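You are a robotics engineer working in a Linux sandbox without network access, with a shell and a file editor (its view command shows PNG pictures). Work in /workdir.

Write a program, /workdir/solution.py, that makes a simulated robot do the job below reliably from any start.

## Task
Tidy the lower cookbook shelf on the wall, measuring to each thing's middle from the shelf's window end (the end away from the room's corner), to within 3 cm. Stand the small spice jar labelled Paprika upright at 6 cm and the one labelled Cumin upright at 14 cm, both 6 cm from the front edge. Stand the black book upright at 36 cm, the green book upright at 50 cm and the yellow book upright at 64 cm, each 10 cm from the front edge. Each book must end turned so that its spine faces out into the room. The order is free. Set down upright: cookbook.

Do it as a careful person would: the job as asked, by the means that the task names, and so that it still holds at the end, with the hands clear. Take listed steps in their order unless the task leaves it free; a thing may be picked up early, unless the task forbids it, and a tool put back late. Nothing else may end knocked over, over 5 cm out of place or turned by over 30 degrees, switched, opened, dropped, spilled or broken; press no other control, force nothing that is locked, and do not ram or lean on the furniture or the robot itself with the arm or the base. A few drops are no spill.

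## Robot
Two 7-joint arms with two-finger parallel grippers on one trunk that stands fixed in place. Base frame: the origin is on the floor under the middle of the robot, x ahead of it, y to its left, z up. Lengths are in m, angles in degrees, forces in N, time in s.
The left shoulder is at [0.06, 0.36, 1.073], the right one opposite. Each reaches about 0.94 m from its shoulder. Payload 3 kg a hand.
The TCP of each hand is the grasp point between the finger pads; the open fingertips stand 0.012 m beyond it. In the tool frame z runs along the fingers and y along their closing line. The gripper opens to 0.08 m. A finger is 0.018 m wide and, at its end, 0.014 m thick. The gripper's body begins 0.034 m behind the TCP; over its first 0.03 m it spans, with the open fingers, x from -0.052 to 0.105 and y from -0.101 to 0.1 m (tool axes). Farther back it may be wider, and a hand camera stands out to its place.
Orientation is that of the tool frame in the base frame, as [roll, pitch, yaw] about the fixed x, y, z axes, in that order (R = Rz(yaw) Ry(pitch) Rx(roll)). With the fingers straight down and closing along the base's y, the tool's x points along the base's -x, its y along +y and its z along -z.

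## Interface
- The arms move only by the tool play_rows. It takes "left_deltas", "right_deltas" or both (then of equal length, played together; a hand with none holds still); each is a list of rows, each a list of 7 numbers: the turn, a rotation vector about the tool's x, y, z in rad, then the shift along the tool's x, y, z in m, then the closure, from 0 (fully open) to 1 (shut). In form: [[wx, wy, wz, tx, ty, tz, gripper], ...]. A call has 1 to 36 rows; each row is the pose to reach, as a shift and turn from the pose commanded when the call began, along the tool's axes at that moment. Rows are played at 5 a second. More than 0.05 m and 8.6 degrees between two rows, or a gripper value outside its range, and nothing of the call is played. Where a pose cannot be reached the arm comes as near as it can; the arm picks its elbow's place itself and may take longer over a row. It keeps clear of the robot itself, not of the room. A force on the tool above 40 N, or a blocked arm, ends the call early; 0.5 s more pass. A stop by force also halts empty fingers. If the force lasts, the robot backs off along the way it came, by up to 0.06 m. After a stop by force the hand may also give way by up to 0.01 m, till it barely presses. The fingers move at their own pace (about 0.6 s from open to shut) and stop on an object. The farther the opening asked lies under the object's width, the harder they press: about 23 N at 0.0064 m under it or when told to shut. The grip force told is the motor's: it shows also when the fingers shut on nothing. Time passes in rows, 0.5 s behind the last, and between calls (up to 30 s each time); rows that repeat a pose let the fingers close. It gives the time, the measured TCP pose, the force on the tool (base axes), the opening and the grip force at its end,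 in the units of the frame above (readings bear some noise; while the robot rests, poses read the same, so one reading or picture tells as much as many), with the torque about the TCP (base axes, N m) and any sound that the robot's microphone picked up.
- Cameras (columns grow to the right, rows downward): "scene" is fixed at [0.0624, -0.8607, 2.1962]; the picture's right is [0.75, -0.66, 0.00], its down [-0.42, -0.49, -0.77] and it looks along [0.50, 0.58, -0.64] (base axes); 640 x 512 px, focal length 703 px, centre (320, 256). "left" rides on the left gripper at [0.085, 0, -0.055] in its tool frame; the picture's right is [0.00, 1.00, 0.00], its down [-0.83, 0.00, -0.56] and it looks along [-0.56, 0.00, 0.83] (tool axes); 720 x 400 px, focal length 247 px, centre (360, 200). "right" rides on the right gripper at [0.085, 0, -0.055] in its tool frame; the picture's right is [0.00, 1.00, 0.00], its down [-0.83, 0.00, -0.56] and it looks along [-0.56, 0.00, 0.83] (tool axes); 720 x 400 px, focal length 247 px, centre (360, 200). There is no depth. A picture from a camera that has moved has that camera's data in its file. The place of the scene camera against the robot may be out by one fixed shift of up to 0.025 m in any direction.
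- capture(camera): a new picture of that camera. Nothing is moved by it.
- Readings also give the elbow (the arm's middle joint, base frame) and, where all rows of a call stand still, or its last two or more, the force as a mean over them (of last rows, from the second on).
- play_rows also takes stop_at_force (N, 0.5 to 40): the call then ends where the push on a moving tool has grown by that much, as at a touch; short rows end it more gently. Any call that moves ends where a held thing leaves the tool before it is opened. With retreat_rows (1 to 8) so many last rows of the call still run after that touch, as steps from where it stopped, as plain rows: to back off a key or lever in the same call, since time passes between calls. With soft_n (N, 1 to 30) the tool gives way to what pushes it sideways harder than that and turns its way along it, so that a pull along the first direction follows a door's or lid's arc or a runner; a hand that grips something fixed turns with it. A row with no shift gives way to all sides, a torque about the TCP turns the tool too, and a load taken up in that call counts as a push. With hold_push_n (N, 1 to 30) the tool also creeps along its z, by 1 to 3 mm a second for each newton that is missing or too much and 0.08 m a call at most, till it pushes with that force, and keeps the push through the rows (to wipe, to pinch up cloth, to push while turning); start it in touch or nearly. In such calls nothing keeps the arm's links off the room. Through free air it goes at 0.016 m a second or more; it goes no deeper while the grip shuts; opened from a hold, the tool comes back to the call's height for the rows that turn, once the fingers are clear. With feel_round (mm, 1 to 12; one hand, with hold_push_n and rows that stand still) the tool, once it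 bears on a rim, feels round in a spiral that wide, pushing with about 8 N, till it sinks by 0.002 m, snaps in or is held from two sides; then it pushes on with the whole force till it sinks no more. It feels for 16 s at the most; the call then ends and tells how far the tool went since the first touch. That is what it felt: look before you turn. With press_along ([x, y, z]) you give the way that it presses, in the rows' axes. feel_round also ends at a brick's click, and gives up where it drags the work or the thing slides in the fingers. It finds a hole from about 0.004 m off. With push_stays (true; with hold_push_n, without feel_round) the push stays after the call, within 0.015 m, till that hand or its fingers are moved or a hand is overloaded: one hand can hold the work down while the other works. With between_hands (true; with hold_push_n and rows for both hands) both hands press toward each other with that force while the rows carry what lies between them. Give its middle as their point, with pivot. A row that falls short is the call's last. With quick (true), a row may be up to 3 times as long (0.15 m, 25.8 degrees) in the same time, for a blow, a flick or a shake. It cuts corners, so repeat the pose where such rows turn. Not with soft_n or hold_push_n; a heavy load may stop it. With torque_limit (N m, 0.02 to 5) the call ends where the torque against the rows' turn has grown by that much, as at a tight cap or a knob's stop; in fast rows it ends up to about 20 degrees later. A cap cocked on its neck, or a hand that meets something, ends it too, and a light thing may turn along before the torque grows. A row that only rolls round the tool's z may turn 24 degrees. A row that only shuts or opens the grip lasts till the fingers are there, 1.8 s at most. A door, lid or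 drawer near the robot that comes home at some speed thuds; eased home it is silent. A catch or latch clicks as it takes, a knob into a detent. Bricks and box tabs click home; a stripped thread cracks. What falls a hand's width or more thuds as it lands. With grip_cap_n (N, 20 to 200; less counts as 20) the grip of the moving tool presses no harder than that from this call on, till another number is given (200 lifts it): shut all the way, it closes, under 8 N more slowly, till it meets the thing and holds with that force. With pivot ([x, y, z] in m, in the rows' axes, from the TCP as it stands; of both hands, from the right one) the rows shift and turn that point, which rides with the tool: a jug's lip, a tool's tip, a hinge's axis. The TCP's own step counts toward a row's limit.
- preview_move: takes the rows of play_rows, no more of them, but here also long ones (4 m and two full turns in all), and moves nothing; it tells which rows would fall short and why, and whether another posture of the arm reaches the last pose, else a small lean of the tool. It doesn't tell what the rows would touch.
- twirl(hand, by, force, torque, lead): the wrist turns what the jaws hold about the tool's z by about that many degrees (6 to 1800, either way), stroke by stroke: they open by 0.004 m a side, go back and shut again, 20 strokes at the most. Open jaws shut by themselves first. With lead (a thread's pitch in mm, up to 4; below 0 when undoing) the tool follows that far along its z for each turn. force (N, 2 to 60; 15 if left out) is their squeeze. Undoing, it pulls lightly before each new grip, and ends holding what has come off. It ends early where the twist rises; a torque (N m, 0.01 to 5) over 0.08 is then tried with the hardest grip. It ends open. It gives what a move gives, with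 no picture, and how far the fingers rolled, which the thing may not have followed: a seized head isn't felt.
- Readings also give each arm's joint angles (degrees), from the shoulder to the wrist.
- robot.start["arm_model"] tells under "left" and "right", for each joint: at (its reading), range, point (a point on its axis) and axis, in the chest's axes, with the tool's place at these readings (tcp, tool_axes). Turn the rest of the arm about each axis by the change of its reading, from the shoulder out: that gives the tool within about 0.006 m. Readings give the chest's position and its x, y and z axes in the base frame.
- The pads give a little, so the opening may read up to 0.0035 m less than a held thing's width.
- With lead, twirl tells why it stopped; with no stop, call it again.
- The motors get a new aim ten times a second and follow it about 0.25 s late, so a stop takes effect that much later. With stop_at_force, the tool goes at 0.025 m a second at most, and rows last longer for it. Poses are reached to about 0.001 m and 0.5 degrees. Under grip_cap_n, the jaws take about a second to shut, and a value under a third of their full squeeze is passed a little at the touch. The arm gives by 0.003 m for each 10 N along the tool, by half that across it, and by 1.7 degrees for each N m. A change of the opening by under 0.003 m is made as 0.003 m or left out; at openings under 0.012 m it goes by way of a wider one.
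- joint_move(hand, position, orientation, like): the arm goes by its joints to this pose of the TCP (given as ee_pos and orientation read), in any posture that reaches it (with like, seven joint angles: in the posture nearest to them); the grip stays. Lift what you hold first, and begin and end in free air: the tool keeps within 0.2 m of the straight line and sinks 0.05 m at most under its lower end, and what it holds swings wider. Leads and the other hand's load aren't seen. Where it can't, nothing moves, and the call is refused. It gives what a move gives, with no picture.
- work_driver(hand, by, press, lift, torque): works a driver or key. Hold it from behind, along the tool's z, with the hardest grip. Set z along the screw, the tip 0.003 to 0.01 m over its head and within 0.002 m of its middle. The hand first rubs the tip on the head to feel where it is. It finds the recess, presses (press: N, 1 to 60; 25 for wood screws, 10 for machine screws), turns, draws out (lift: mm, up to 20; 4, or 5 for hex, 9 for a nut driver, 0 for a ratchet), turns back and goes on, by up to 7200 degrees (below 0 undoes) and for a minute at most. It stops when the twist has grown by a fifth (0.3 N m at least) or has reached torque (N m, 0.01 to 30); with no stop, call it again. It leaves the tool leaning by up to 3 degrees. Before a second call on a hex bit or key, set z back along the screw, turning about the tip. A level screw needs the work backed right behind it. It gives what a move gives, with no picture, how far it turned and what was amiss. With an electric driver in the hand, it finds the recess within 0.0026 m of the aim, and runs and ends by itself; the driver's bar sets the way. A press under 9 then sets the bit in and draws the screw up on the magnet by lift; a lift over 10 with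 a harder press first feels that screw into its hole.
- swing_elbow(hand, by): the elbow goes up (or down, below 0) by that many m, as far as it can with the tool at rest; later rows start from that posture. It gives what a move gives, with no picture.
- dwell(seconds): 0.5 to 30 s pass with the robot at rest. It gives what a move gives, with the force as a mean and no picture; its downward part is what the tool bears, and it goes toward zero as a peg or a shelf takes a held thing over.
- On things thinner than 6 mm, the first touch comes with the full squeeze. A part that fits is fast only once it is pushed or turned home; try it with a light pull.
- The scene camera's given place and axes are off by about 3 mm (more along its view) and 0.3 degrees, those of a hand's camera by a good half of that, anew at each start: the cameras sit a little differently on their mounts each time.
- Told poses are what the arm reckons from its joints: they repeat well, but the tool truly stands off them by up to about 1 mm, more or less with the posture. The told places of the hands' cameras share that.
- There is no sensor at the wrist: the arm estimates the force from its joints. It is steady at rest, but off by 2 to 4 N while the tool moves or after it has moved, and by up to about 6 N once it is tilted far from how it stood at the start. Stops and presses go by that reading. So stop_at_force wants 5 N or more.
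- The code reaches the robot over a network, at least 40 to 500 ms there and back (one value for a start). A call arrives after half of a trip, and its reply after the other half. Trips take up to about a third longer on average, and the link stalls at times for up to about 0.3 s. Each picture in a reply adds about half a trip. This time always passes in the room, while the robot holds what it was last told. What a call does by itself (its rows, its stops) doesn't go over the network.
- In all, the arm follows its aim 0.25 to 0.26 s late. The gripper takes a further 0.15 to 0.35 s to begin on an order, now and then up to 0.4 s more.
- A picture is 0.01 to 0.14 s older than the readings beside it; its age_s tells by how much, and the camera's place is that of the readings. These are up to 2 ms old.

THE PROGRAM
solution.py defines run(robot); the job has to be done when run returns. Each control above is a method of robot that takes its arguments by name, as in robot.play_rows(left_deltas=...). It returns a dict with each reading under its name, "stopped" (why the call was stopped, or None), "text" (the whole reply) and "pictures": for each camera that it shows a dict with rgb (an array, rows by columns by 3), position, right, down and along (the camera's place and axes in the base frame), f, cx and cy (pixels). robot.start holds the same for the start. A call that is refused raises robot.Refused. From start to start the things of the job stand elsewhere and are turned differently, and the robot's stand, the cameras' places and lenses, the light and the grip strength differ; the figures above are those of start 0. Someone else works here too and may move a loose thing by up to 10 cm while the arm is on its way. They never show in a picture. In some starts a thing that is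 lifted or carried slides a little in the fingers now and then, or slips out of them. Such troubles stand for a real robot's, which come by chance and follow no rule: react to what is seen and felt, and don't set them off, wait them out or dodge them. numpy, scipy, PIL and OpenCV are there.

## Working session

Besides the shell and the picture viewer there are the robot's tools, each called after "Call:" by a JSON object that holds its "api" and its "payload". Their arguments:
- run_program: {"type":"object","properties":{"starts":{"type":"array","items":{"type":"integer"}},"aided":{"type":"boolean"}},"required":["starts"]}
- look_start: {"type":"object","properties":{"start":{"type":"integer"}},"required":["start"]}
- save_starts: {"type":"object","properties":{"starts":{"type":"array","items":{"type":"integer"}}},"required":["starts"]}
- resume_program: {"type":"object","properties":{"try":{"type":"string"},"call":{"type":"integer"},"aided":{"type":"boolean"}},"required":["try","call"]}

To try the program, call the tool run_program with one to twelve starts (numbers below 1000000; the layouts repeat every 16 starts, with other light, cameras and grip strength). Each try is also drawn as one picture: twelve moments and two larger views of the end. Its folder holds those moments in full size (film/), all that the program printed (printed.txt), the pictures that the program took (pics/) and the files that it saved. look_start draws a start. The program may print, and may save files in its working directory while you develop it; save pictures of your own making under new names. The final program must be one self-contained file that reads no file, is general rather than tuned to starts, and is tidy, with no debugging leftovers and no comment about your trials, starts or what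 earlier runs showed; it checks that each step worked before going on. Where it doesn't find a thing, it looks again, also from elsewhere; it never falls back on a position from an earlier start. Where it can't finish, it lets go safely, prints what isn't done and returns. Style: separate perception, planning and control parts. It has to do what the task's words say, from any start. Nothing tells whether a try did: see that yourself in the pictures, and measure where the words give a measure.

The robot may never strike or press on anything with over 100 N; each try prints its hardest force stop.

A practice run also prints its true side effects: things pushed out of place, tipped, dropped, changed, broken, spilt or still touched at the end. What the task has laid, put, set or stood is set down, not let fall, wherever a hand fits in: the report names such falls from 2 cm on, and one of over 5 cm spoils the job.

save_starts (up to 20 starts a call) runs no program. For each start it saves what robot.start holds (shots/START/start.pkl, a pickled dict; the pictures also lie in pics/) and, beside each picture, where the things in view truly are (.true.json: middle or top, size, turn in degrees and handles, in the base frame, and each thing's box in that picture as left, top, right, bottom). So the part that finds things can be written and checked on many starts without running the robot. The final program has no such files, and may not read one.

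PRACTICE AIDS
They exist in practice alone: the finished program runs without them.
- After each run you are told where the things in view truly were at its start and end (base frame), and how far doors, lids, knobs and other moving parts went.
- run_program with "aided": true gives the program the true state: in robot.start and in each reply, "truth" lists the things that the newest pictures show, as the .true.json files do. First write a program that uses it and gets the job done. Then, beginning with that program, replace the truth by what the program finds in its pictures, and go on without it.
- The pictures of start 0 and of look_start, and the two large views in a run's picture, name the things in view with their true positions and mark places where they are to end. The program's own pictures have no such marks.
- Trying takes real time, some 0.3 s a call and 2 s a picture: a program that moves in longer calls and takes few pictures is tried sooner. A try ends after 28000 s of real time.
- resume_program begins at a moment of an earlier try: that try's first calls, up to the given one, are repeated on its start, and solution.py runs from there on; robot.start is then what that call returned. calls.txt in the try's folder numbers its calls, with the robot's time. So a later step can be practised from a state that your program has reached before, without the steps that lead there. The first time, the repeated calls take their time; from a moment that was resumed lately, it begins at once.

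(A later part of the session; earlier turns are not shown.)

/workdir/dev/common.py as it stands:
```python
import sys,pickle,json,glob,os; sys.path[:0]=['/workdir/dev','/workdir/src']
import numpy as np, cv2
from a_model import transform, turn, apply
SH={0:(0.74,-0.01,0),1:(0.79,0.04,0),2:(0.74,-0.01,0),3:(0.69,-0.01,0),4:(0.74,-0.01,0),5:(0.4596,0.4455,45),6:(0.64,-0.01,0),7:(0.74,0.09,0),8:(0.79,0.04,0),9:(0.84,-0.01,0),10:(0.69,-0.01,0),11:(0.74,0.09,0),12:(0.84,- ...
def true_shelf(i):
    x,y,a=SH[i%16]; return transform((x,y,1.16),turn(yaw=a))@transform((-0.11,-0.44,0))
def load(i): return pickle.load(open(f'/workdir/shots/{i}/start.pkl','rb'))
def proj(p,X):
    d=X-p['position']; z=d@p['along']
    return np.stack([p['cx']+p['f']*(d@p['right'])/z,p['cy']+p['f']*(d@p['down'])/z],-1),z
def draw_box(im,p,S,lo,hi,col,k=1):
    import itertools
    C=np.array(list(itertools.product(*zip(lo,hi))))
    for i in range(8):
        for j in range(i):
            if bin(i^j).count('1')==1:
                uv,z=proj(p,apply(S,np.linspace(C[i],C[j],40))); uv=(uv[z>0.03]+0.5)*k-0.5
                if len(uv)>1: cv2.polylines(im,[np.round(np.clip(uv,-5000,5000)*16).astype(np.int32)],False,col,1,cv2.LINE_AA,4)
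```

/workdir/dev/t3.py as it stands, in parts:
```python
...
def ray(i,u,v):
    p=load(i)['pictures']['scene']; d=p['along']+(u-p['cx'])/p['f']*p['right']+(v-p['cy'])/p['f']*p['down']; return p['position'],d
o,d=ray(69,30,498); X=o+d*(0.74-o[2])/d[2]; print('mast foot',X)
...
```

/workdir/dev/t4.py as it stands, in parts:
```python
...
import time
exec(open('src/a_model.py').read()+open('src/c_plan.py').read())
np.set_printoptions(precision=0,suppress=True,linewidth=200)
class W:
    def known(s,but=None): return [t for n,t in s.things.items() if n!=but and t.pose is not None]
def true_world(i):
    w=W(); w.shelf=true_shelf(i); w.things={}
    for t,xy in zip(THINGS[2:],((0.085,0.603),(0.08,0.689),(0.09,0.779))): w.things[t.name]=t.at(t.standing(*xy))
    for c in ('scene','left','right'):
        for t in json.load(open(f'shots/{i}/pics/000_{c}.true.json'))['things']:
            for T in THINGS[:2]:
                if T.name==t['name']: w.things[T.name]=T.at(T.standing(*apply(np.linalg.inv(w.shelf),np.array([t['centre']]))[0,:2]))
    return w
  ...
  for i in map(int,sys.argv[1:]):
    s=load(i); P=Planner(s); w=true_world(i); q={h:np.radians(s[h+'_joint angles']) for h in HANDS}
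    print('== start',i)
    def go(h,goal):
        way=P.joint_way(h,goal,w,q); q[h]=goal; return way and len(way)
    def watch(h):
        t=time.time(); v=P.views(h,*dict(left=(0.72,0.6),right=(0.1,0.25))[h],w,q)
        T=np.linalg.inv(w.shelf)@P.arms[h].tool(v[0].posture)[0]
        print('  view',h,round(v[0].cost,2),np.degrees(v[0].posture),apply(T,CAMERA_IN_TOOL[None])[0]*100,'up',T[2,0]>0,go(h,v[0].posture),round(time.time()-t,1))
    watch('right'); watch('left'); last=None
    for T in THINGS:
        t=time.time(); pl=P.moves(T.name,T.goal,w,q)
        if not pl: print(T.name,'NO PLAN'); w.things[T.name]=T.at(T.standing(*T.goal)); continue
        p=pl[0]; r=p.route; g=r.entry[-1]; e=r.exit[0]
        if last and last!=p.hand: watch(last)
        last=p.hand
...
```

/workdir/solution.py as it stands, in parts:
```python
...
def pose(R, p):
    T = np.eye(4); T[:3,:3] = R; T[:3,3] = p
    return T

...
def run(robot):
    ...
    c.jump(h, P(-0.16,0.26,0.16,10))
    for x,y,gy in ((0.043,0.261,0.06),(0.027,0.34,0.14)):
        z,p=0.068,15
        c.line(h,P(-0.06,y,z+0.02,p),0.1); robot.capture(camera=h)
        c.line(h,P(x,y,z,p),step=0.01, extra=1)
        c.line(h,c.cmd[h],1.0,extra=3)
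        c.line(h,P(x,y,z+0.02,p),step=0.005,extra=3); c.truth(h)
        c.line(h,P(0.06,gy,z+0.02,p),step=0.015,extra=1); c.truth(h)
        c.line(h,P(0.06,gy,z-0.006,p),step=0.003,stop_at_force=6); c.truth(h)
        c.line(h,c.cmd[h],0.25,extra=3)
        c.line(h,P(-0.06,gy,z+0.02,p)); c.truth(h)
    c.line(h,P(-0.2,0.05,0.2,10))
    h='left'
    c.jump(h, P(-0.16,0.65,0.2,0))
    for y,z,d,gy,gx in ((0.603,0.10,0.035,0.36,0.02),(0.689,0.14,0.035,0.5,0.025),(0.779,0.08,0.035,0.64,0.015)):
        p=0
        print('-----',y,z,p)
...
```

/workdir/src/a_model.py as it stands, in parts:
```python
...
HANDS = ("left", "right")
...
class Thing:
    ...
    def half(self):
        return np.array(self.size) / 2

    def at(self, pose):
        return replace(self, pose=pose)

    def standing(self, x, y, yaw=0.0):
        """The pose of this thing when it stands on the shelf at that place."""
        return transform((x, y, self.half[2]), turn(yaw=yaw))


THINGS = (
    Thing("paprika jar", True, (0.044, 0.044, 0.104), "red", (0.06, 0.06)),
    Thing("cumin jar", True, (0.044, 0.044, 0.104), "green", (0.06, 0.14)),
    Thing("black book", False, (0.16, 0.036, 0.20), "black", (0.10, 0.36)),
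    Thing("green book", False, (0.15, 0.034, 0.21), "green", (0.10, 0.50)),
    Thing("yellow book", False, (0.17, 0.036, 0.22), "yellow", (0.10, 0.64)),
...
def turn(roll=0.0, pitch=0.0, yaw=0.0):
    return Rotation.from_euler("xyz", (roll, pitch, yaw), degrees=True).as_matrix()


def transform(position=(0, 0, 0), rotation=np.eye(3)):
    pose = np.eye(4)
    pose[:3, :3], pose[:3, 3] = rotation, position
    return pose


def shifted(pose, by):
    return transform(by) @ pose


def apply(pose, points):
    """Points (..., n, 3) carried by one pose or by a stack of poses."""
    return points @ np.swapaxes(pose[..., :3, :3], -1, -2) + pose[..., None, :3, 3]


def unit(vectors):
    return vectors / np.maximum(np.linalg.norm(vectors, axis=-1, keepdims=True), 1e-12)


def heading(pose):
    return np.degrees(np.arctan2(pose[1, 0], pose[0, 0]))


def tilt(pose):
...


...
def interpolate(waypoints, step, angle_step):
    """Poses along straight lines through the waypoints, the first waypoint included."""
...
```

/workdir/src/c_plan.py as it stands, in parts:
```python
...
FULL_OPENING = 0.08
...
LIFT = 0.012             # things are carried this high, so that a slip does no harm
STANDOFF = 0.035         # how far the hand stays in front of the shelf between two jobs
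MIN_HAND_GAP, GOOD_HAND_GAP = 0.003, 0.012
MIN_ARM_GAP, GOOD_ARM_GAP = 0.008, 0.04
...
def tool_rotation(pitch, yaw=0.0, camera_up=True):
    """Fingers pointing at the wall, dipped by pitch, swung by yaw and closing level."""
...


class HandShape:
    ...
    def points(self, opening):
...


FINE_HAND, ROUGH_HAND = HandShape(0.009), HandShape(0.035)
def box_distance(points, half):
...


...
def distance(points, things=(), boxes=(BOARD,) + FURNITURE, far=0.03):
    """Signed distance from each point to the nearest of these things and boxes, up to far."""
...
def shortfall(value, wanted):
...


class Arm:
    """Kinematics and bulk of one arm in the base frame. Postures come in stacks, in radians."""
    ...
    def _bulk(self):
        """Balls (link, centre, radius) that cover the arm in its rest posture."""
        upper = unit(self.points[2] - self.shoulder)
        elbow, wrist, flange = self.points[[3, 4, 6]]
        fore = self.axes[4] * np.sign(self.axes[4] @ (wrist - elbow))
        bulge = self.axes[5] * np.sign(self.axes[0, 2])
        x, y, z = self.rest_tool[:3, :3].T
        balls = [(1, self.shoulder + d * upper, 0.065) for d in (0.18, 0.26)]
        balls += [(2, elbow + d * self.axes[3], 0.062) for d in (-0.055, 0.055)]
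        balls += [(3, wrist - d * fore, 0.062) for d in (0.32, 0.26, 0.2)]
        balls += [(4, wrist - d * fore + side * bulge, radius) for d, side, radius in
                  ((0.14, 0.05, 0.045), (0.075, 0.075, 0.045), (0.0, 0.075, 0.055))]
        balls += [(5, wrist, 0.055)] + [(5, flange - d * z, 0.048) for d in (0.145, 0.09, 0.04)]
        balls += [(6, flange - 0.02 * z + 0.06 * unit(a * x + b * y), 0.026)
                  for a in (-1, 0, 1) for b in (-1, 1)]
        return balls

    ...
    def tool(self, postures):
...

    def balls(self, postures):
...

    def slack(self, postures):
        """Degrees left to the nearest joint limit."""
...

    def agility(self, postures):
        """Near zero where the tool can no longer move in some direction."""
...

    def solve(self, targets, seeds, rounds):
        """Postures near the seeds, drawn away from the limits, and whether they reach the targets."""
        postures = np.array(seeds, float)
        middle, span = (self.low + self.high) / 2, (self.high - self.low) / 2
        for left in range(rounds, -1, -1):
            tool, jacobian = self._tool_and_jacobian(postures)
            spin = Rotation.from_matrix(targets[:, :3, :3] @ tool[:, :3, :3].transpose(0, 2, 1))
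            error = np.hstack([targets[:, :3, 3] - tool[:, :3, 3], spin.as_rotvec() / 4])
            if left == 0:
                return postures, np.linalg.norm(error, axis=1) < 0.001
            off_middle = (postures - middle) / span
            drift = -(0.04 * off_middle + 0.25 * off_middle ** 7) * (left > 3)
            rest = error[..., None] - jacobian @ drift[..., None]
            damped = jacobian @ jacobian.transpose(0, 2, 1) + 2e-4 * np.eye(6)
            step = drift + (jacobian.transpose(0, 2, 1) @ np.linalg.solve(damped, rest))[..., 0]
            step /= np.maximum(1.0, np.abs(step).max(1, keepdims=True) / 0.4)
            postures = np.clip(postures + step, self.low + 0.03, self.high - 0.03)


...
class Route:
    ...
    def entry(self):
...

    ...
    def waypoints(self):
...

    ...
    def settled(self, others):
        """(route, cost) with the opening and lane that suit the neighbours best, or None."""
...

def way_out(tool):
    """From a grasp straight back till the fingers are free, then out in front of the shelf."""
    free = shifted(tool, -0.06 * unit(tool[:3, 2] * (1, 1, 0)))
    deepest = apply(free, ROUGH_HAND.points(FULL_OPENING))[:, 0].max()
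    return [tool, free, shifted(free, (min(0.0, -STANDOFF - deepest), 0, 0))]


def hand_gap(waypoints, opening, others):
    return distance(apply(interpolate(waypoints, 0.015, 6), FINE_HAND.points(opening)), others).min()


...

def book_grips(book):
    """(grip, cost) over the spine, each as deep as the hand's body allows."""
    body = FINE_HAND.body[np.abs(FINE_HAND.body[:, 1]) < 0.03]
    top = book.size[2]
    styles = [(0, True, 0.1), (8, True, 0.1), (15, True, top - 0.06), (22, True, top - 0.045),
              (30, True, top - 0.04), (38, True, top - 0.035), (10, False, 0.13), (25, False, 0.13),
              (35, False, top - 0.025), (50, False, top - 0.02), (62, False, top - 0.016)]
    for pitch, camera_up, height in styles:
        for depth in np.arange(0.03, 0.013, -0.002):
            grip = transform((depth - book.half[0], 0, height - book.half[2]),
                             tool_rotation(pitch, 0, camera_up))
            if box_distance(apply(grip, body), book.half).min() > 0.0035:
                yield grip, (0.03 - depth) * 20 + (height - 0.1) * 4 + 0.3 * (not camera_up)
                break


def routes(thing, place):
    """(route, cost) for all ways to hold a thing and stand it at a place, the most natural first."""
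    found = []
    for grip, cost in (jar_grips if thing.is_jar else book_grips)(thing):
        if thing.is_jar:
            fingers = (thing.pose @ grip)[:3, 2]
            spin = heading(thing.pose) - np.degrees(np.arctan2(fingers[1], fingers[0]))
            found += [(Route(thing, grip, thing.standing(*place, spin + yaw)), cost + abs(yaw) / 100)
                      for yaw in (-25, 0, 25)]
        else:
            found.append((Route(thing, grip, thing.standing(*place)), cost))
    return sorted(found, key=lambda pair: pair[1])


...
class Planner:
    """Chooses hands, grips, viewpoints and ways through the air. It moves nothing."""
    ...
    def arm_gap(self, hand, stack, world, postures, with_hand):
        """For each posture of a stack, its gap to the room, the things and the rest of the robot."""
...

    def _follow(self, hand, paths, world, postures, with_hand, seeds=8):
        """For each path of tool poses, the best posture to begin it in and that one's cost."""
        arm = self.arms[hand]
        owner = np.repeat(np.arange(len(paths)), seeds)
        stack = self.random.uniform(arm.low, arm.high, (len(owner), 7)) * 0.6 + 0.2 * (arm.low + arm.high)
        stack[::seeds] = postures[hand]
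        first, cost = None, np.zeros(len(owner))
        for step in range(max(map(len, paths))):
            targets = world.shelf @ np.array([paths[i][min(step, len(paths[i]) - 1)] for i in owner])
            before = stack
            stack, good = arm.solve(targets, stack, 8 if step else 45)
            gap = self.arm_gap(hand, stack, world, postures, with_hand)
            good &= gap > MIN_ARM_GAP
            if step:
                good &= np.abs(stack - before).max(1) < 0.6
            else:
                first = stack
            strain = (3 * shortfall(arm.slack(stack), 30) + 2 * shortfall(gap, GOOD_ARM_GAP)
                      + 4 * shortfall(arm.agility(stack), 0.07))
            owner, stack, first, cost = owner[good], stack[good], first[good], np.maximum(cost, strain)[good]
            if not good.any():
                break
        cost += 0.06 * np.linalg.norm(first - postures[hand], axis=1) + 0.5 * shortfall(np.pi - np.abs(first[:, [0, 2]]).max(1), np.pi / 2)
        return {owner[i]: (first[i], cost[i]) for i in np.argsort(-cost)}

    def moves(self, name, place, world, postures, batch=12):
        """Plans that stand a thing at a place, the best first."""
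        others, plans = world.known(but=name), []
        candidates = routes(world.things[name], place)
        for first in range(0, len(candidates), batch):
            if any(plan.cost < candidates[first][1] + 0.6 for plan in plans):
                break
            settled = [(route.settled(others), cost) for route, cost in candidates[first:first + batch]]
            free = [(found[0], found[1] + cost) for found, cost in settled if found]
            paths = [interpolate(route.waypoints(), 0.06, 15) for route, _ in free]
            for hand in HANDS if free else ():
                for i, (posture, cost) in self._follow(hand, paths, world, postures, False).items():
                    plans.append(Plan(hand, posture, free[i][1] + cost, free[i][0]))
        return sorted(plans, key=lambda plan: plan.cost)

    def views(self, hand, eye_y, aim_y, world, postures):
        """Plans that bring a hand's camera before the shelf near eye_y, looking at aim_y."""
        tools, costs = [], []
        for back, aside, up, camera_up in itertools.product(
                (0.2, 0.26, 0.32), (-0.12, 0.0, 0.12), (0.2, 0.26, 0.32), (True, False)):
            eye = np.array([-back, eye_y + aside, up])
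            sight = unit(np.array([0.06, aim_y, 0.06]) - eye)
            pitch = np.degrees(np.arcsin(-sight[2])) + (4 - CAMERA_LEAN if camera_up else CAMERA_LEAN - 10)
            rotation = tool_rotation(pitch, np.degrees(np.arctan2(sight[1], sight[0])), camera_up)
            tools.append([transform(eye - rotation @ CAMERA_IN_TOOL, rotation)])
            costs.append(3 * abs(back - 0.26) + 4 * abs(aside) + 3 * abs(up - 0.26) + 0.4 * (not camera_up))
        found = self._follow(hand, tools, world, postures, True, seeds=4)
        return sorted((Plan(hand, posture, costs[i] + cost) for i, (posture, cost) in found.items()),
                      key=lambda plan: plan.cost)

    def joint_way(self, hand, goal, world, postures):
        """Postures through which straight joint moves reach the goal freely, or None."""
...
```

```bash
cd /workdir; cat > dev/t5.py <<'EOF'
from common import *
import re
src=open('src/a_model.py').read()+open('src/c_plan.py').read()
np.set_printoptions(precision=0,suppress=True,linewidth=200)
L=[l for l in open('runs/004_start0/printed.txt') if l.startswith(('line','jump'))]
Q=[np.radians(eval(re.findall(r'\[[^\]]*\]',l)[4])) for l in L]
for d1,d7 in ((0,0),(0,0.25),(0.01,0.1),(0.04,0.25)):
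    exec(src.replace('0.04 * off_middle + 0.25',f'{d1} * off_middle + {d7}'))
    a=Arm(load(0),'left'); out=[]
    for q0,q1 in zip(Q,Q[1:]):
        if np.abs(q1-q0).max()<0.15: continue
        st=q0[None]
        for T in interpolate([a.tool(q0)[0],a.tool(q1)[0]],0.04,8)[1:]: st,_=a.solve(T[None],st,8)
        out.append(np.degrees(np.abs(st[0]-q1).max()))
    print(d1,d7,np.array(out))
EOF
python3 dev/t5.py
```

```text
0 0 [  0.   0.   0.   3.   0.   0.   0.   0.   0. 124.   1.   0.]
0 0.25 [  1.   1.   1.   3.   1.   1.   1.   2.   2. 126.   6.   5.]
0.01 0.1 [  1.   0.   1.   3.   0.   0.   0.   1.   1. 125.   0.   0.]
0.04 0.25 [  2.   0.   1.   3.   1.   1.   1.   1.   2. 127.   1.   1.]
```

```bash
cd /workdir; python3 - <<'EOF'
s=open('src/c_plan.py').read()
s=s.replace('''    def solve(self, targets, seeds, rounds):
        """Postures near the seeds, drawn away from the limits, and whether they reach the targets."""''','''    def solve(self, targets, seeds, rounds, centring=0.0):
        """Postures near the seeds, and whether they reach the targets. Centring eases the joints."""''')
s=s.replace("drift = -(0.04 * off_middle + 0.25 * off_middle ** 7) * (left > 3)","drift = -(0.04 * off_middle + 0.25 * off_middle ** 7) * centring * (left > 3)")
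s=s.replace("""            stack, good = arm.solve(targets, stack, 8 if step else 45)
""","""            if step:
                stack, good = arm.solve(targets, stack, 5)
            else:
                stack, good = arm.solve(targets, stack, 45, self.random.uniform(0, 1, (len(stack), 1)) ** 2)
""")
s=s.replace("with_hand, seeds=8)","with_hand, seeds=24)").replace("True, seeds=4)","True, seeds=6)")
a=s.index("def book_grips("); b=s.index("def routes(")
s=s[:a]+'''def book_grips(book):
    """(grip, cost) over the spine. Low and deep is best: the book swings least in such a grip."""
    body = FINE_HAND.body[np.abs(FINE_HAND.body[:, 1]) < 0.03]
    top = book.size[2]
    styles = [(0, True, 0.1), (8, True, 0.1), (15, True, top - 0.06), (22, True, top - 0.045),
              (30, True, top - 0.04), (10, False, 0.13), (25, False, 0.13), (35, False, top - 0.02),
              (45, False, top - 0.016), (55, False, top - 0.012)]
    for pitch, camera_up, height in styles:
        rotation = tool_rotation(pitch, 0, camera_up)
        grips = {depth: transform((depth - book.half[0], 0, height - book.half[2]), rotation)
                 for depth in np.arange(0.029, 0.01, -0.002)}
        clear = [depth for depth, grip in grips.items()
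                 if box_distance(apply(grip, body), book.half).min() > 0.004]
        for depth in clear[:7:3]:
            yield grips[depth], (0.03 - depth) * 30 + (height - 0.1) * 6 + 0.3 * (not camera_up)


'''+s[b:]
s=s.replace('''    def moves(self, name, place, world, postures, batch=12):
        """Plans that stand a thing at a place, the best first."""''','''    def moves(self, name, place, world, postures, parked, batch=12):
        """Plans that stand a thing at a place while the other arm is parked, the best first."""''')
s=s.replace("""                for i, (posture, cost) in self._follow(hand, paths, world, postures, False).items():
""","""                found = self._follow(hand, paths, world, {**parked, hand: postures[hand]}, False)
                for i, (posture, cost) in found.items():
""")
s=s.replace("MIN_HAND_GAP, GOOD_HAND_GAP = 0.003, 0.012","MIN_HAND_GAP, GOOD_HAND_GAP = 0.003, 0.009")
open('src/c_plan.py','w').write(s)
s=open('dev/t4.py').read()
s=s.replace("watch('right'); watch('left'); last=None","watch('right'); watch('left'); last=None; parked=dict(q)").replace("T.goal,w,q)","T.goal,w,q,parked)").replace("if last and last!=p.hand: watch(last)","if last and last!=p.hand: print('  park',go(last,parked[last]))")
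s=s.replace("        print('  view'","        if len(sys.argv)<4: print('  view'").replace("up',T[2,0]>0,go(h,v[0].posture),round(time.time()-t,1))","up',T[2,0]>0,round(time.time()-t,1))\n        if not go(h,v[0].posture): print('NO WAY')")
open('dev/t4.py','w').write(s)
EOF
python3 dev/t4.py 5 6 11 9
```

```text
== start 5
  paprika jar right 0.53 pitch 12 yaw 0->0 up True z 0.065 depth 0.019 open 0.070 None gap 0.030 [ -18.   50.   96.  111. -133.   46.  -88.] 2 0.5
  cumin jar right 0.4 pitch 12 yaw 15->-0 up True z 0.065 depth 0.019 open 0.070 None gap 0.007 [   2.   45.   86.  102. -131.   36.  -87.] 1 0.2
  black book right 0.86 pitch -0 yaw 0->0 up True z 0.100 depth 0.023 open 0.062 None gap 0.008 [  43.   40.   59.   80. -131.   58.  -77.] 2 0.5
  park 1
  green book left 4.43 pitch 35 yaw 0->0 up False z 0.190 depth 0.015 open 0.060 None gap 0.006 [-31. -96.  -6. 153. -16.  69.  10.] 2 0.9
  yellow book left 3.61 pitch 35 yaw 0->0 up False z 0.200 depth 0.015 open 0.062 None gap 0.020 [-42. -92. -17. 149. -14.  67.  -7.] 1 0.6
== start 6
  paprika jar right 0.71 pitch 12 yaw 0->0 up True z 0.065 depth 0.019 open 0.070 None gap 0.027 [  38.  -47.  -18.  155. -114.   30.  -72.] 1 0.4
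  park 2
  cumin jar left 0.21 pitch 12 yaw 0->0 up True z 0.065 depth 0.019 open 0.070 None gap 0.010 [ 33.  -6.  24. 122. -91.  54. -67.] 2 0.8
  park 2
  black book right 0.37 pitch -0 yaw 0->0 up True z 0.100 depth 0.023 open 0.062 None gap 0.008 [  28.    4.   36.  111. -103.   68.  -64.] 2 1.0
  green book right 0.46 pitch -0 yaw 0->0 up True z 0.100 depth 0.023 open 0.060 0.075 gap 0.011 [  43.   19.   30.   94. -105.   75.  -69.] 2 0.6
  yellow book right 0.17 pitch -0 yaw 0->0 up True z 0.100 depth 0.029 open 0.062 None gap 0.022 [  54.   37.   26.   68. -108.   79.  -78.] 2 0.6
== start 11
  paprika jar right 0.42 pitch 12 yaw 0->-25 up True z 0.065 depth 0.019 open 0.070 None gap 0.030 [  60.   -3.  -17.  119. -101.   44.  -66.] 1 0.5
  cumin jar right 1.59 pitch 12 yaw 60->0 up True z 0.065 depth 0.021 open 0.070 0.035 gap 0.010 [-48. -33.  83. 116. 129.  37.  76.] 1 1.2
  park 1
  black book left 0.51 pitch 8 yaw 0->0 up True z 0.100 depth 0.019 open 0.062 None gap 0.009 [  68.  -44.  -47.  140. -128.   39.  -76.] 2 0.8
  green book left 0.46 pitch 8 yaw 0->0 up True z 0.100 depth 0.019 open 0.060 0.075 gap 0.012 [  71.  -63.  -57.  143. -131.   40.  -93.] 2 0.6
  yellow book left 0.22 pitch 8 yaw 0->0 up True z 0.100 depth 0.025 open 0.062 None gap 0.022 [  60.  -59.  -61.  138. -133.   23.  -94.] 2 0.5
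== start 9
  paprika jar right 0.51 pitch 12 yaw 30->-0 up True z 0.065 depth 0.019 open 0.070 None gap 0.030 [-65. -36.  82. 117. 134.  27.  77.] 1 0.4
  cumin jar right 1.22 pitch 12 yaw 45->-0 up True z 0.065 depth 0.020 open 0.070 0.035 gap 0.010 [-68. -17.  95. 111. 127.  25.  64.] 2 1.0
  park 1
  black book left 0.56 pitch -0 yaw 0->0 up True z 0.100 depth 0.023 open 0.062 None gap 0.008 [  -6.   -5.   25.  116. -136.   28.  -38.] 1 0.5
  green book left 0.55 pitch 8 yaw 0->0 up True z 0.100 depth 0.019 open 0.060 0.075 gap 0.012 [ -87.   39.  110.  123. -132.   39.  -78.] 2 0.6
  yellow book left 0.25 pitch 8 yaw 0->0 up True z 0.100 depth 0.025 open 0.062 None gap 0.022 [ -96.   44.  110.  123. -136.   30.  -81.] 2 0.5
```

```bash
cd /workdir; cat > dev/t6.py <<'EOF'
from t4 import *
s=load(5); P=Planner(s); w=true_world(5); q={h:np.radians(s[h+'_joint angles']) for h in HANDS}
for T in THINGS[:3]: w.things[T.name]=T.at(T.standing(*T.goal))
q['right']=P.views('right',0.1,0.25,w,q)[0].posture
q['left']=P.views('left',0.72,0.6,w,q)[0].posture
rng=np.random.default_rng(1)
for T in THINGS[3:]:
    print(T.name)
    for r,c in routes(w.things[T.name],T.goal):
        f=r.settled(w.known(T.name))
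        g=r.entry[-1]; tag='pitch %.0f up %s z %.3f depth %.3f'%(np.degrees(np.arcsin(-g[2,2])),g[2,0]>0,g[2,3],r.grip[0,3]+T.half[0])
        if not f: continue
        r=f[0]; path=w.shelf@interpolate(r.waypoints(),0.04,10)
        for h in HANDS:
            a=P.arms[h]; st=rng.uniform(a.low,a.high,(300,7)); st,ok=a.solve(np.repeat(path[:1],300,0),st,60,rng.uniform(0,1,(300,1))**2)
            first=st.copy(); sl=a.slack(st); gp=P.arm_gap(h,st,w,q,False); ag=a.agility(st)
            for tp in path[1:]:
                st,o=a.solve(np.repeat(tp[None],300,0),st,5); ok&=o; sl=np.minimum(sl,a.slack(st)); gp=np.minimum(gp,P.arm_gap(h,st,w,q,False)); ag=np.minimum(ag,a.agility(st))
            ok&=gp>0.008
            if ok.any():
                k=np.argmax(np.where(ok,np.minimum(sl,gp*800),-1)); print('  ',tag,'cost %.2f+%.2f'%(c,f[1]),h,ok.sum(),np.degrees(first[k]),'slack %.0f gap %.3f ag %.3f'%(sl[k],gp[k],ag[k]))
    w.things[T.name]=T.at(T.standing(*T.goal))
EOF
cd /workdir && python3 dev/t6.py
```

```text
green book
   pitch 35 up False z 0.190 depth 0.015 cost 1.29+0.56 left 20 [-63. -94.  -2. 153.  14.  68. -17.] slack 5 gap 0.011 ag 0.138
yellow book
   pitch 35 up False z 0.200 depth 0.015 cost 1.35+0.00 left 58 [-42. -92. -17. 149. -14.  67.  -7.] slack 6 gap 0.010 ag 0.143
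```

```bash
cd /workdir; python3 - <<'EOF'
s=open('src/c_plan.py').read()
a=s.index("def way_out("); b=s.index("def hand_gap(")
s=s[:a]+'''def way_out(tool):
    """From a grasp straight back till the fingers are free, then out in front of the shelf."""
    fingers = tool[:3, 2]
    free = shifted(tool, -0.055 * fingers)
    deepest = apply(free, ROUGH_HAND.points(FULL_OPENING))[:, 0].max()
    outward = np.array([-1.0, 0.0, -fingers[2]])
    return [tool, free, shifted(free, max(0.0, STANDOFF + deepest) * outward)]


'''+s[b:]
s=s.replace("""(25, False, 0.13), (35, False, top - 0.02),
              (45, False, top - 0.016), (55, False, top - 0.012)]""","""(22, False, 0.14), (28, False, top - 0.03),
              (34, False, top - 0.022), (40, False, top - 0.018)]""")
s=s.replace("STANDOFF = 0.035 ","STANDOFF = 0.03  ")
open('src/c_plan.py','w').write(s)
s=open('dev/t6.py').read()
s=s.replace("print('  ',tag,","print('  ',tag,'room %.3f'%min((distance(apply(np.linalg.inv(w.shelf),a.balls(st[k:k+1] if j else first[k:k+1])),w.known(),far=.2)-a.ball_radii).min() for j in (0,1)),").replace("ok&=gp>0.008","ok&=gp>-0.02")
open('dev/t6.py','w').write(s)
EOF
python3 dev/t6.py
```

```text
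green book
   pitch 30 up True z 0.170 depth 0.013 room 0.105 cost 0.93+0.51 left 11 [ -59.  -95.   -2.  154.   13.   62. -195.] slack 4 gap 0.016 ag 0.137
   pitch 40 up False z 0.192 depth 0.017 room 0.085 cost 1.24+1.42 left 65 [-60. -83.  -2. 140.  11.  74. -14.] slack 16 gap -0.001 ag 0.139
   pitch 34 up False z 0.188 depth 0.015 room 0.096 cost 1.28+0.93 left 47 [-62. -88.  -2. 147.  14.  68. -17.] slack 11 gap 0.014 ag 0.138
   pitch 28 up False z 0.180 depth 0.013 room 0.107 cost 1.29+0.22 left 18 [-59. -95.  -2. 154.  13.  60. -15.] slack 4 gap 0.016 ag 0.136
   pitch 40 up False z 0.192 depth 0.011 room 0.085 cost 1.42+0.07 left 49 [-57. -83.  -2. 141.   8.  73. -12.] slack 16 gap 0.001 ag 0.139
yellow book
   pitch 30 up True z 0.180 depth 0.013 room 0.104 cost 0.99+0.01 left 25 [ -47.  -91.  -17.  150.   -8.   61. -191.] slack 6 gap 0.012 ag 0.145
   pitch 40 up False z 0.202 depth 0.023 room 0.027 cost 1.12+0.00 left 57 [ 86.  72. 162. 135.  32.  83. -46.] slack 2 gap 0.007 ag 0.142
   pitch 34 up False z 0.198 depth 0.021 room 0.096 cost 1.16+0.00 left 65 [-59. -81. -13. 142.   6.  66. -23.] slack 12 gap 0.009 ag 0.143
   pitch 28 up False z 0.190 depth 0.019 room 0.106 cost 1.17+0.00 left 39 [-45. -91. -17. 149. -10.  59. -10.] slack 6 gap 0.015 ag 0.144
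   pitch 40 up False z 0.202 depth 0.017 room -0.069 cost 1.30+0.00 left 65 [-162.   61.  162.   94.  147.  -31. -156.] slack 2 gap -0.073 ag 0.080
   pitch 34 up False z 0.198 depth 0.015 room 0.096 cost 1.34+0.00 left 56 [-57. -82. -14. 143.   4.  66. -21.] slack 11 gap 0.014 ag 0.143
   pitch 28 up False z 0.190 depth 0.013 room 0.107 cost 1.35+0.00 left 47 [-41. -93. -18. 150. -14.  60.  -6.] slack 6 gap 0.027 ag 0.143
   pitch 40 up False z 0.202 depth 0.011 room 0.085 cost 1.48+0.00 left 62 [-44. -81. -15. 137.  -9.  73.  -9.] slack 17 gap 0.001 ag 0.143
```

```bash
cd /workdir; python3 - <<'EOF'
s=open('src/c_plan.py').read()
s=s.replace("""        balls += [(6, flange - 0.02 * z + 0.06 * unit(a * x + b * y), 0.026)
                  for a in (-1, 0, 1) for b in (-1, 1)]
""","""        balls += [(6, flange - 0.025 * z + d * y, 0.036) for d in (-0.06, 0.06)]
""").replace("x, y, z = self.rest_tool[:3, :3].T","_, y, z = self.rest_tool[:3, :3].T")
s=s.replace("""        cost += 0.06 * np.linalg.norm(first - postures[hand], axis=1) + 0.5 * shortfall(np.pi - np.abs(first[:, [0, 2]]).max(1), np.pi / 2)
""","""        cost += 0.1 * np.linalg.norm(first - postures[hand], axis=1) + 0.1 * first[:, 2] ** 2
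""")
open('src/c_plan.py','w').write(s)
EOF
cat > src/d_control.py <<'EOF'
# ======================================================================================
# Control
# ======================================================================================

ROWS_PER_CALL = 34
WATCH = {"left": (0.72, 0.6), "right": (0.1, 0.25)}   # where a parked hand stands and looks (y)
PLACE_TOLERANCE, TURN_TOLERANCE = 0.014, 8.0


class Trouble(Exception):
    """A step did not work."""


class Body:
    """The robot's controls and its latest readings, in the base frame."""

    def __init__(self, robot):
        self.robot, self.reading = robot, robot.start
        self.aims = {hand: self.opening(hand) for hand in HANDS}

    def tool(self, hand):
        return transform(self.reading[f"{hand}_ee_pos"], turn(*self.reading[f"{hand}_orientation"]))

    def opening(self, hand):
        return self.reading[f"{hand}_grip_width"]

    def force(self, hand):
        return np.array(self.reading[f"{hand}_contact_force"])

    def postures(self):
        return {hand: np.radians(self.reading[f"{hand}_joint angles"]) for hand in HANDS}

    def picture(self, camera):
        return self.robot.capture(camera=camera)["pictures"][camera]

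    def _rows(self, hand, tools):
        steps = np.linalg.inv(self.tool(hand)) @ tools
        closure = np.full(len(steps), np.clip(1 - self.aims[hand] / FULL_OPENING, 0, 1))
        rows = np.column_stack([Rotation.from_matrix(steps[:, :3, :3]).as_rotvec(), steps[:, :3, 3], closure])
        return {f"{hand}_deltas": rows.tolist()}

    def preview(self, hand, waypoints):
        tools = interpolate([self.tool(hand), *waypoints], 0.06, 15)[1:ROWS_PER_CALL]
        return self.robot.preview_move(**self._rows(hand, tools))

    def glide(self, hand, waypoints, force=None, step=0.012):
        """Follows straight lines through the waypoints. Returns why it stopped early, or None."""
        tools = interpolate([self.tool(hand), *waypoints], step, 4)[1:]
        guard = {"stop_at_force": force} if force else {}
        for part in np.array_split(tools, -(-len(tools) // ROWS_PER_CALL)):
            self.reading = self.robot.play_rows(**self._rows(hand, part), **guard)
            if self.reading["stopped"]:
                return self.reading["stopped"]
        if np.linalg.norm(self.tool(hand)[:3, 3] - tools[-1, :3, 3]) > 0.008:
            return "fell short"
        return None

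    def set_fingers(self, hand, opening):
        self.aims[hand] = opening
        self.reading = self.robot.play_rows(**self._rows(hand, np.array([self.tool(hand)] * 3)))

    def swing(self, hand, tool, posture):
        """Goes by the joints to a posture that has this tool pose."""
        self.reading = self.robot.joint_move(
            hand=hand, position=tool[:3, 3].tolist(), like=np.degrees(posture).tolist(),
            orientation=Rotation.from_matrix(tool[:3, :3]).as_euler("xyz", degrees=True).tolist())
        return self.reading["stopped"]


def misplacement(thing):
    """How far a thing is from its goal, in units of what is good enough."""
    off = np.linalg.norm(thing.pose[:2, 3] - thing.goal) / PLACE_TOLERANCE
    turned = 0.0 if thing.is_jar else abs(heading(thing.pose)) / TURN_TOLERANCE
    return max(off, turned, tilt(thing.pose) / TURN_TOLERANCE)


class Tidier:
    """Does the job: look, choose a move, make it, check it."""

    def __init__(self, robot):
        self.body, self.planner, self.world = Body(robot), Planner(robot.start), World()
        self.parked = {}

    def look(self, *cameras, held=None):
        self.world.update([self.body.picture(camera) for camera in cameras], held)

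    def glide(self, hand, waypoints, **limits):
        return self.body.glide(hand, [self.world.shelf @ tool for tool in waypoints], **limits)

    def travel(self, hand, goal):
        """Takes an empty hand through free air to a posture."""
        way = self.planner.joint_way(hand, goal, self.world, self.body.postures())
        if way is None:
            raise Trouble(f"no free way for the {hand} arm")
        for end in way:
            begin = self.body.postures()[hand]
            for posture in np.linspace(begin, end, int(np.abs(end - begin).max() / 1.2) + 2)[1:]:
                stopped = self.body.swing(hand, self.planner.arms[hand].tool(posture)[0], posture)
                if stopped:
                    raise Trouble(stopped)

    def park(self, hand):
        if np.abs(self.body.postures()[hand] - self.parked[hand]).max() > 0.1:
            self.travel(hand, self.parked[hand])

    def survey(self):
        self.world.find_shelf(self.body.reading["pictures"])
        for hand in ("right", "left"):
            plan = self.planner.views(hand, *WATCH[hand], self.world, self.body.postures())[0]
            self.travel(hand, plan.posture)
            self.parked[hand] = self.body.postures()[hand]
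        self.look(*HANDS)

    def recheck(self, hand, route):
        """Looks again, and fits the route to where things are now."""
        self.look(hand)
        thing = self.world.things[route.thing.name]
        if np.linalg.norm(thing.pose[:3, 3] - route.thing.pose[:3, 3]) > 0.015:
            raise Trouble(f"the {thing.name} has moved")
        settled = replace(route, thing=thing).settled(self.world.known(but=thing.name))
        if settled is None:
            raise Trouble(f"something is in the way of the {thing.name}")
        return settled[0]

    def pick_up(self, hand, route):
        route = self.recheck(hand, route)
        self.body.set_fingers(hand, route.opening)
        self.body.preview(hand, [self.world.shelf @ tool for tool in route.waypoints()])
        if stopped := self.glide(hand, route.entry[:2]):
            raise Trouble(stopped)
        route = self.recheck(hand, route)
        if stopped := self.glide(hand, route.entry[1:], force=9):
            raise Trouble(stopped)
        route = self.recheck(hand, route)
        self.body.set_fingers(hand, 0.0)
        if abs(self.body.opening(hand) - route.thing.size[1]) > 0.005:
            raise Trouble(f"the fingers missed the {route.thing.name}")
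        return route

    def carry(self, hand, route):
        stopped = self.glide(hand, route.carry[1:2], step=0.004)
        tools = interpolate(route.carry[1:-1], 0.02, 6)
        for leg in np.array_split(tools, -(-len(tools) // 7)):
            if stopped:
                raise Trouble(stopped)
            self.look(hand, held=route.thing.name)
            stopped = self.glide(hand, leg, force=14)
        if stopped:
            raise Trouble(stopped)
        self.look(hand, held=route.thing.name)
        self.glide(hand, [shifted(route.carry[-1], (0, 0, -0.002))], force=7 if route.thing.is_jar else 18)

    def move(self, plan):
        hand, route = plan.hand, plan.route
        self.park(next(other for other in HANDS if other != hand))
        self.travel(hand, plan.posture)
        try:
            route = self.pick_up(hand, route)
            self.carry(hand, route)
        except Trouble as trouble:
            print(trouble)
            self.look(hand)
        if self.body.aims[hand] == 0:
            self.body.set_fingers(hand, route.release_opening)
        tool = np.linalg.inv(self.world.shelf) @ self.body.tool(hand)
        if tool[0, 3] > -0.03:
            self.glide(hand, way_out(tool)[1:], force=10)
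        self.look(hand)

    def run(self):
        self.survey()
        for _ in range(14):
            pending = [thing for thing in self.world.known() if misplacement(thing) > 1]
            if not pending:
                for hand in HANDS:
                    self.park(hand)
                self.look(*HANDS)
                if all(misplacement(thing) <= 1 for thing in self.world.known()):
                    return
            for thing in pending:
                plans = self.planner.moves(thing.name, thing.goal, self.world, self.body.postures(), self.parked)
                if plans:
                    self.move(plans[0])
                    break
            else:
                print("no plan")
                return


def run(robot):
    Tidier(robot).run()
EOF
cat > dev/aid_world.py <<'EOF'
import json as _json, time as _time, warnings as _w
_w.simplefilter('ignore')
LOG=[]; TRUTH={}; STATE={}
def _true_things(truth, shelf):
    out={}
    for t in truth:
        if 'centre' not in t or 'size' not in t: continue
        name=t['name']
        if name=='cookbook': name={0.2:'black book',0.21:'green book',0.22:'yellow book'}.get(t['size'][2])
        if name in [T.name for T in THINGS]:
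            p=apply(np.linalg.inv(shelf),np.array([t['centre']]))[0]
            out[name]=(p,(t['yaw']+90-heading(shelf)+180)%360-180,t['tilt'])
    return out
class World:
    def __init__(s): s.things={t.name:t for t in THINGS}
    def known(s,but=None): return [t for n,t in s.things.items() if n!=but and t.pose is not None]
    def find_shelf(s,pics):
        t=[t for t in STATE['start']['truth'] if t['name']=='lower cookbook shelf'][0]
        s.shelf=STATE['shelf']=transform(t['top'],turn(yaw=t['yaw']-90))@transform((-0.11,-0.44,0)); s.take(STATE['start']['truth'])
    def take(s,truth):
        for n,(p,yaw,tl) in _true_things(truth,s.shelf).items():
            T=s.things[n]
            s.things[n]=T.at(transform((p[0],p[1],p[2]+(0.003 if T.is_jar else 0)),turn(pitch=tl,yaw=0 if T.is_jar else yaw)))
    def update(s,pics,held):
        for p in pics: s.take(p['truth'])
EOF
cat > dev/trace.py <<'EOF'


class _Spy:
    def __init__(s,r):
        s.r=r; s.start=r.start; s.Refused=r.Refused; s.last=r.start; s.n=0; s.seen={}; STATE['start']=r.start
        for t in r.start.get('truth',[]):
            if t['name']=='lower cookbook shelf': STATE['shelf']=transform(t['top'],turn(yaw=t['yaw']-90))@transform((-0.11,-0.44,0))
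    def __getattr__(s,k):
        def f(**kw):
            try: rep=getattr(s.r,k)(**kw)
            except s.Refused as e:
                print('   REFUSED',k,e); raise
            s.n+=1
            if k=='capture':
                c=kw['camera']; p=rep['pictures'][c]; p['truth']=rep.get('truth',[])
                LOG.append(dict(n=s.n,cam=c,pos=list(map(float,p['position'])),truth=p['truth'],t=s.last['t'],w=s.last.get(c+'_grip_width'),gf=s.last.get(c+'_grip_force')))
                _json.dump(LOG,open('log.json','w'))
                ch=[]
                for n,(q,yaw,tl) in (_true_things(p['truth'],STATE['shelf']) if p['truth'] else {}).items():
                    v='%s(%.3f %.3f %.3f y%.0f t%.0f)'%(n,*q,yaw,tl)
                    o=s.seen.get(n)
                    if o is None or np.abs(o[0]-q).max()>0.0015 or abs(o[2]-tl)>0: ch.append(v); s.seen[n]=(q,yaw,tl)
                print('   %d pic'%s.n,c,*ch)
            elif k=='preview_move': print('   %d preview'%s.n,{a:b for a,b in rep.items() if a not in('truth','pictures','text')} if len(rep)>4 else rep['text'][:300])
            else:
                s.last=rep; h=kw.get('hand') or ('left' if 'left_deltas' in kw else 'right')
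                P=np.array(rep[h+'_ee_pos']); P=apply(np.linalg.inv(STATE['shelf']),P[None])[0] if 'shelf' in STATE else P
                ex=' like-err %.0f'%np.abs(np.array(kw['like'])-rep[h+'_joint angles']).max() if 'like' in kw else ''
                snd=[v for a,v in rep.items() if 'sound' in a or 'heard' in a]
                print('   %d'%s.n,k[:5],h,'t%.0f'%rep['t'],'(%.3f %.3f %.3f)'%tuple(P),'F',rep[h+'_contact_force'],'w',rep[h+'_grip_width'],rep[h+'_grip_force'],[round(v) for v in rep[h+'_joint angles']],ex,(rep['stopped'] or '')[:150],*snd)
            return rep
        return f
_move=Tidier.move
def _mv(s,plan,*a,**k):
    r=plan.route; g=r.entry[-1]
    print('MOVE',r.thing.name,plan.hand,'cost %.2f pitch %.0f yaw %.0f up %s z %.3f depth %.3f'%(plan.cost,np.degrees(np.arcsin(-g[2,2])),np.degrees(np.arctan2(g[1,2],g[0,2])),g[2,0]>0,g[2,3],r.grip[0,3]+r.thing.half[0]),r.lane,'to',r.target[:2,3].round(3))
    return _move(s,plan,*a,**k)
Tidier.move=_mv
_run=run
def run(robot):
    t=_time.time(); _run(_Spy(robot)); print('END cpu %.0f real %.0f'%(_time.process_time(),_time.time()-t))
EOF
cat src/a_model.py dev/aid_world.py src/c_plan.py src/d_control.py dev/trace.py > solution.py; python3 dev/t4.py 5 | tail -3
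```

```text
  park 1
  green book left 2.34 pitch 40 yaw 0->0 up False z 0.192 depth 0.011 open 0.060 None gap 0.008 [-59. -83.  -2. 141.  10.  74. -13.] 2 0.7
  yellow book left 1.94 pitch 40 yaw 0->0 up False z 0.202 depth 0.017 open 0.062 None gap 0.019 [-59. -77. -12. 136.   5.  73. -22.] 1 0.5
```

Call:
{"api": "run_program", "payload": {"starts": [5], "aided": true}}

```text
start 5: the program ran to its end; ended at 10 s after 5 calls; force stops 0; side effects: paprika jar tipped; cumin jar tipped; cookbook tipped; cookbook tipped; cookbook tipped; picture: runs/006_start5/film.png
truly, at the start (base frame, m): paprika jar middle [0.521, 0.322, 1.209], turned 16.0 degrees; lower cookbook shelf top [0.46, 0.445, 1.16], turned 135.0 degrees; cumin jar middle [0.407, 0.45, 1.209], turned -135.0 degrees; cookbook middle [0.327, 0.543, 1.26], turned -45.0 degrees; cookbook middle [0.262, 0.6, 1.265], turned -45.0 degrees; cookbook middle [0.206, 0.671, 1.27], turned -45.0 degrees; cumin jar flip lid middle [0.406, 0.451, 1.261], turned to -0.0 degrees (shut 0.0, open 125.0); paprika jar flip lid middle [0.521, 0.321, 1.261], turned to -0.0 degrees (shut 0.0, open 125.0); cookbook middle [0.235, 0.655, 1.531], turned -43.0 degrees; woven basket middle [0.618, 0.25, 1.57], turned -45.0 degrees
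truly, at the end (base frame, m): paprika jar middle [0.837, -0.06, 0.97], turned 22.0 degrees; cumin jar middle [0.516, 0.347, 1.182], turned -142.0 degrees; cookbook middle [0.415, 0.455, 1.199], turned -45.0 degrees; cookbook middle [0.344, 0.518, 1.216], turned -45.0 degrees; cookbook middle [0.303, 0.607, 1.217], turned -45.0 degrees; cookbook middle [0.235, 0.655, 1.531], turned -43.0 degrees; cumin jar flip lid middle [0.548, 0.307, 1.183], turned to 0.0 degrees (shut 0.0, open 125.0); woven basket middle [0.618, 0.25, 1.57], turned -45.0 degrees
truly, parts that move: cumin jar flip lid turns from 0 (shut) to 125 (open) degrees: -0 at the start, -0 to -0 on the way, 0 at the end; paprika jar flip lid turns from 0 (shut) to 125 (open) degrees: -0 at the start, -0 to -0 on the way, -0 at the end
   1 joint right t2 (-0.258 0.075 0.240) F [2.5, -0.8, -0.3] w 0.0799 0.1 [14, -24, 4, 111, 56, 76, 34]  like-err 0 
   2 joint right t5 (-0.210 0.124 0.175) F [3.4, 0.8, 0.4] w 0.0799 0.1 [22, -29, 11, 134, 114, 42, 66]  like-err 0 
   3 joint left t9 (-0.165 0.685 0.312) F [0.8, -2.4, 1.4] w 0.0799 0.1 [103, -59, 13, 93, -35, 162, 100]  like-err 118 
   4 pic left paprika jar(0.040 0.036 0.022 y75 t90) cumin jar(0.080 0.331 0.022 y-97 t90) black book(0.085 0.479 0.039 y0 t77) green book(0.080 0.574 0.056 y0 t68) yellow book(0.114 0.666 0.057 y0 t68)
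   5 pic right paprika jar(0.048 -0.065 -0.184 y76 t41)
no plan
END cpu 2 real 17
```

```bash
cd /workdir; cat runs/006_start5/calls.txt | cut -c1-700; python3 -c "
import cv2
im=cv2.imread('runs/006_start5/film.png'); cv2.imwrite('view/a.png',im[:600])"
```

```text
1 2.3 s joint_move
2 4.7 s joint_move
3 8.7 s joint_move
4 8.9 s capture
5 9.3 s capture
```

View /workdir/view/a.png

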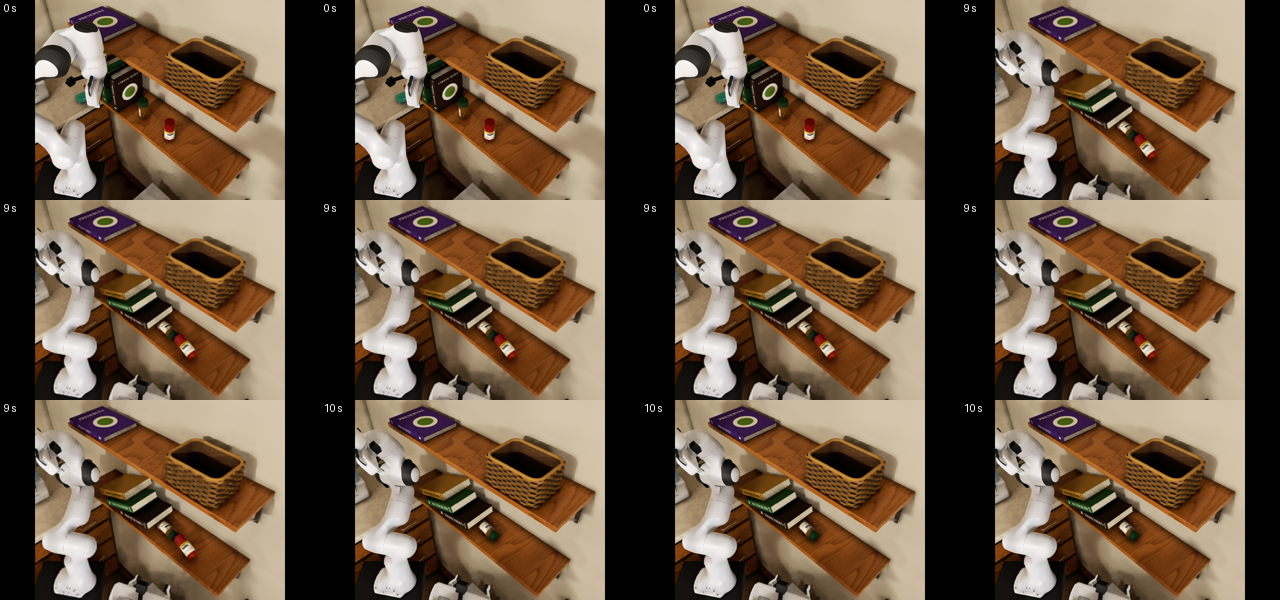

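```bash
cd /workdir; cat > dev/e3.py <<'EOF'
def run(robot):
    np.set_printoptions(precision=3,suppress=True,linewidth=200)
    STATE['start']=robot.start
    T=Tidier(robot); T.world.find_shelf(None); b=T.body; P=T.planner
    p=P.views('right',*WATCH['right'],T.world,b.postures())[0]; T.travel('right',p.posture)
    goal=P.views('left',*WATCH['left'],T.world,b.postures())[0].posture
    a=P.arms['left']; print('goal',np.degrees(goal).round(),a.balls(goal)[0][2:4].mean(0))
    r=b.preview('left',[a.tool(goal)[0]]); print({k:v for k,v in r.items() if k!='truth'})
    q0=b.postures()['left']
    # Cartesian tracking to the same pose
    print(b.glide('left',[a.tool(goal)[0]]), b.reading['left_joint angles'], b.reading['left_elbow'])
    q=b.postures()['left']
    for k in range(1,4):
        g=q+(goal-q)*k/3
        r=b.preview('left',[a.tool(g)[0]]); print(r['text'])
        b.swing('left',a.tool(g)[0],g); print(np.degrees(g).round(), b.reading['left_joint angles'], b.reading['left_elbow'], b.reading['t'])
    print(b.reading['text'][:300])
EOF
cat src/a_model.py dev/aid_world.py src/c_plan.py src/d_control.py dev/e3.py > solution.py
```

```text
(no output)
```

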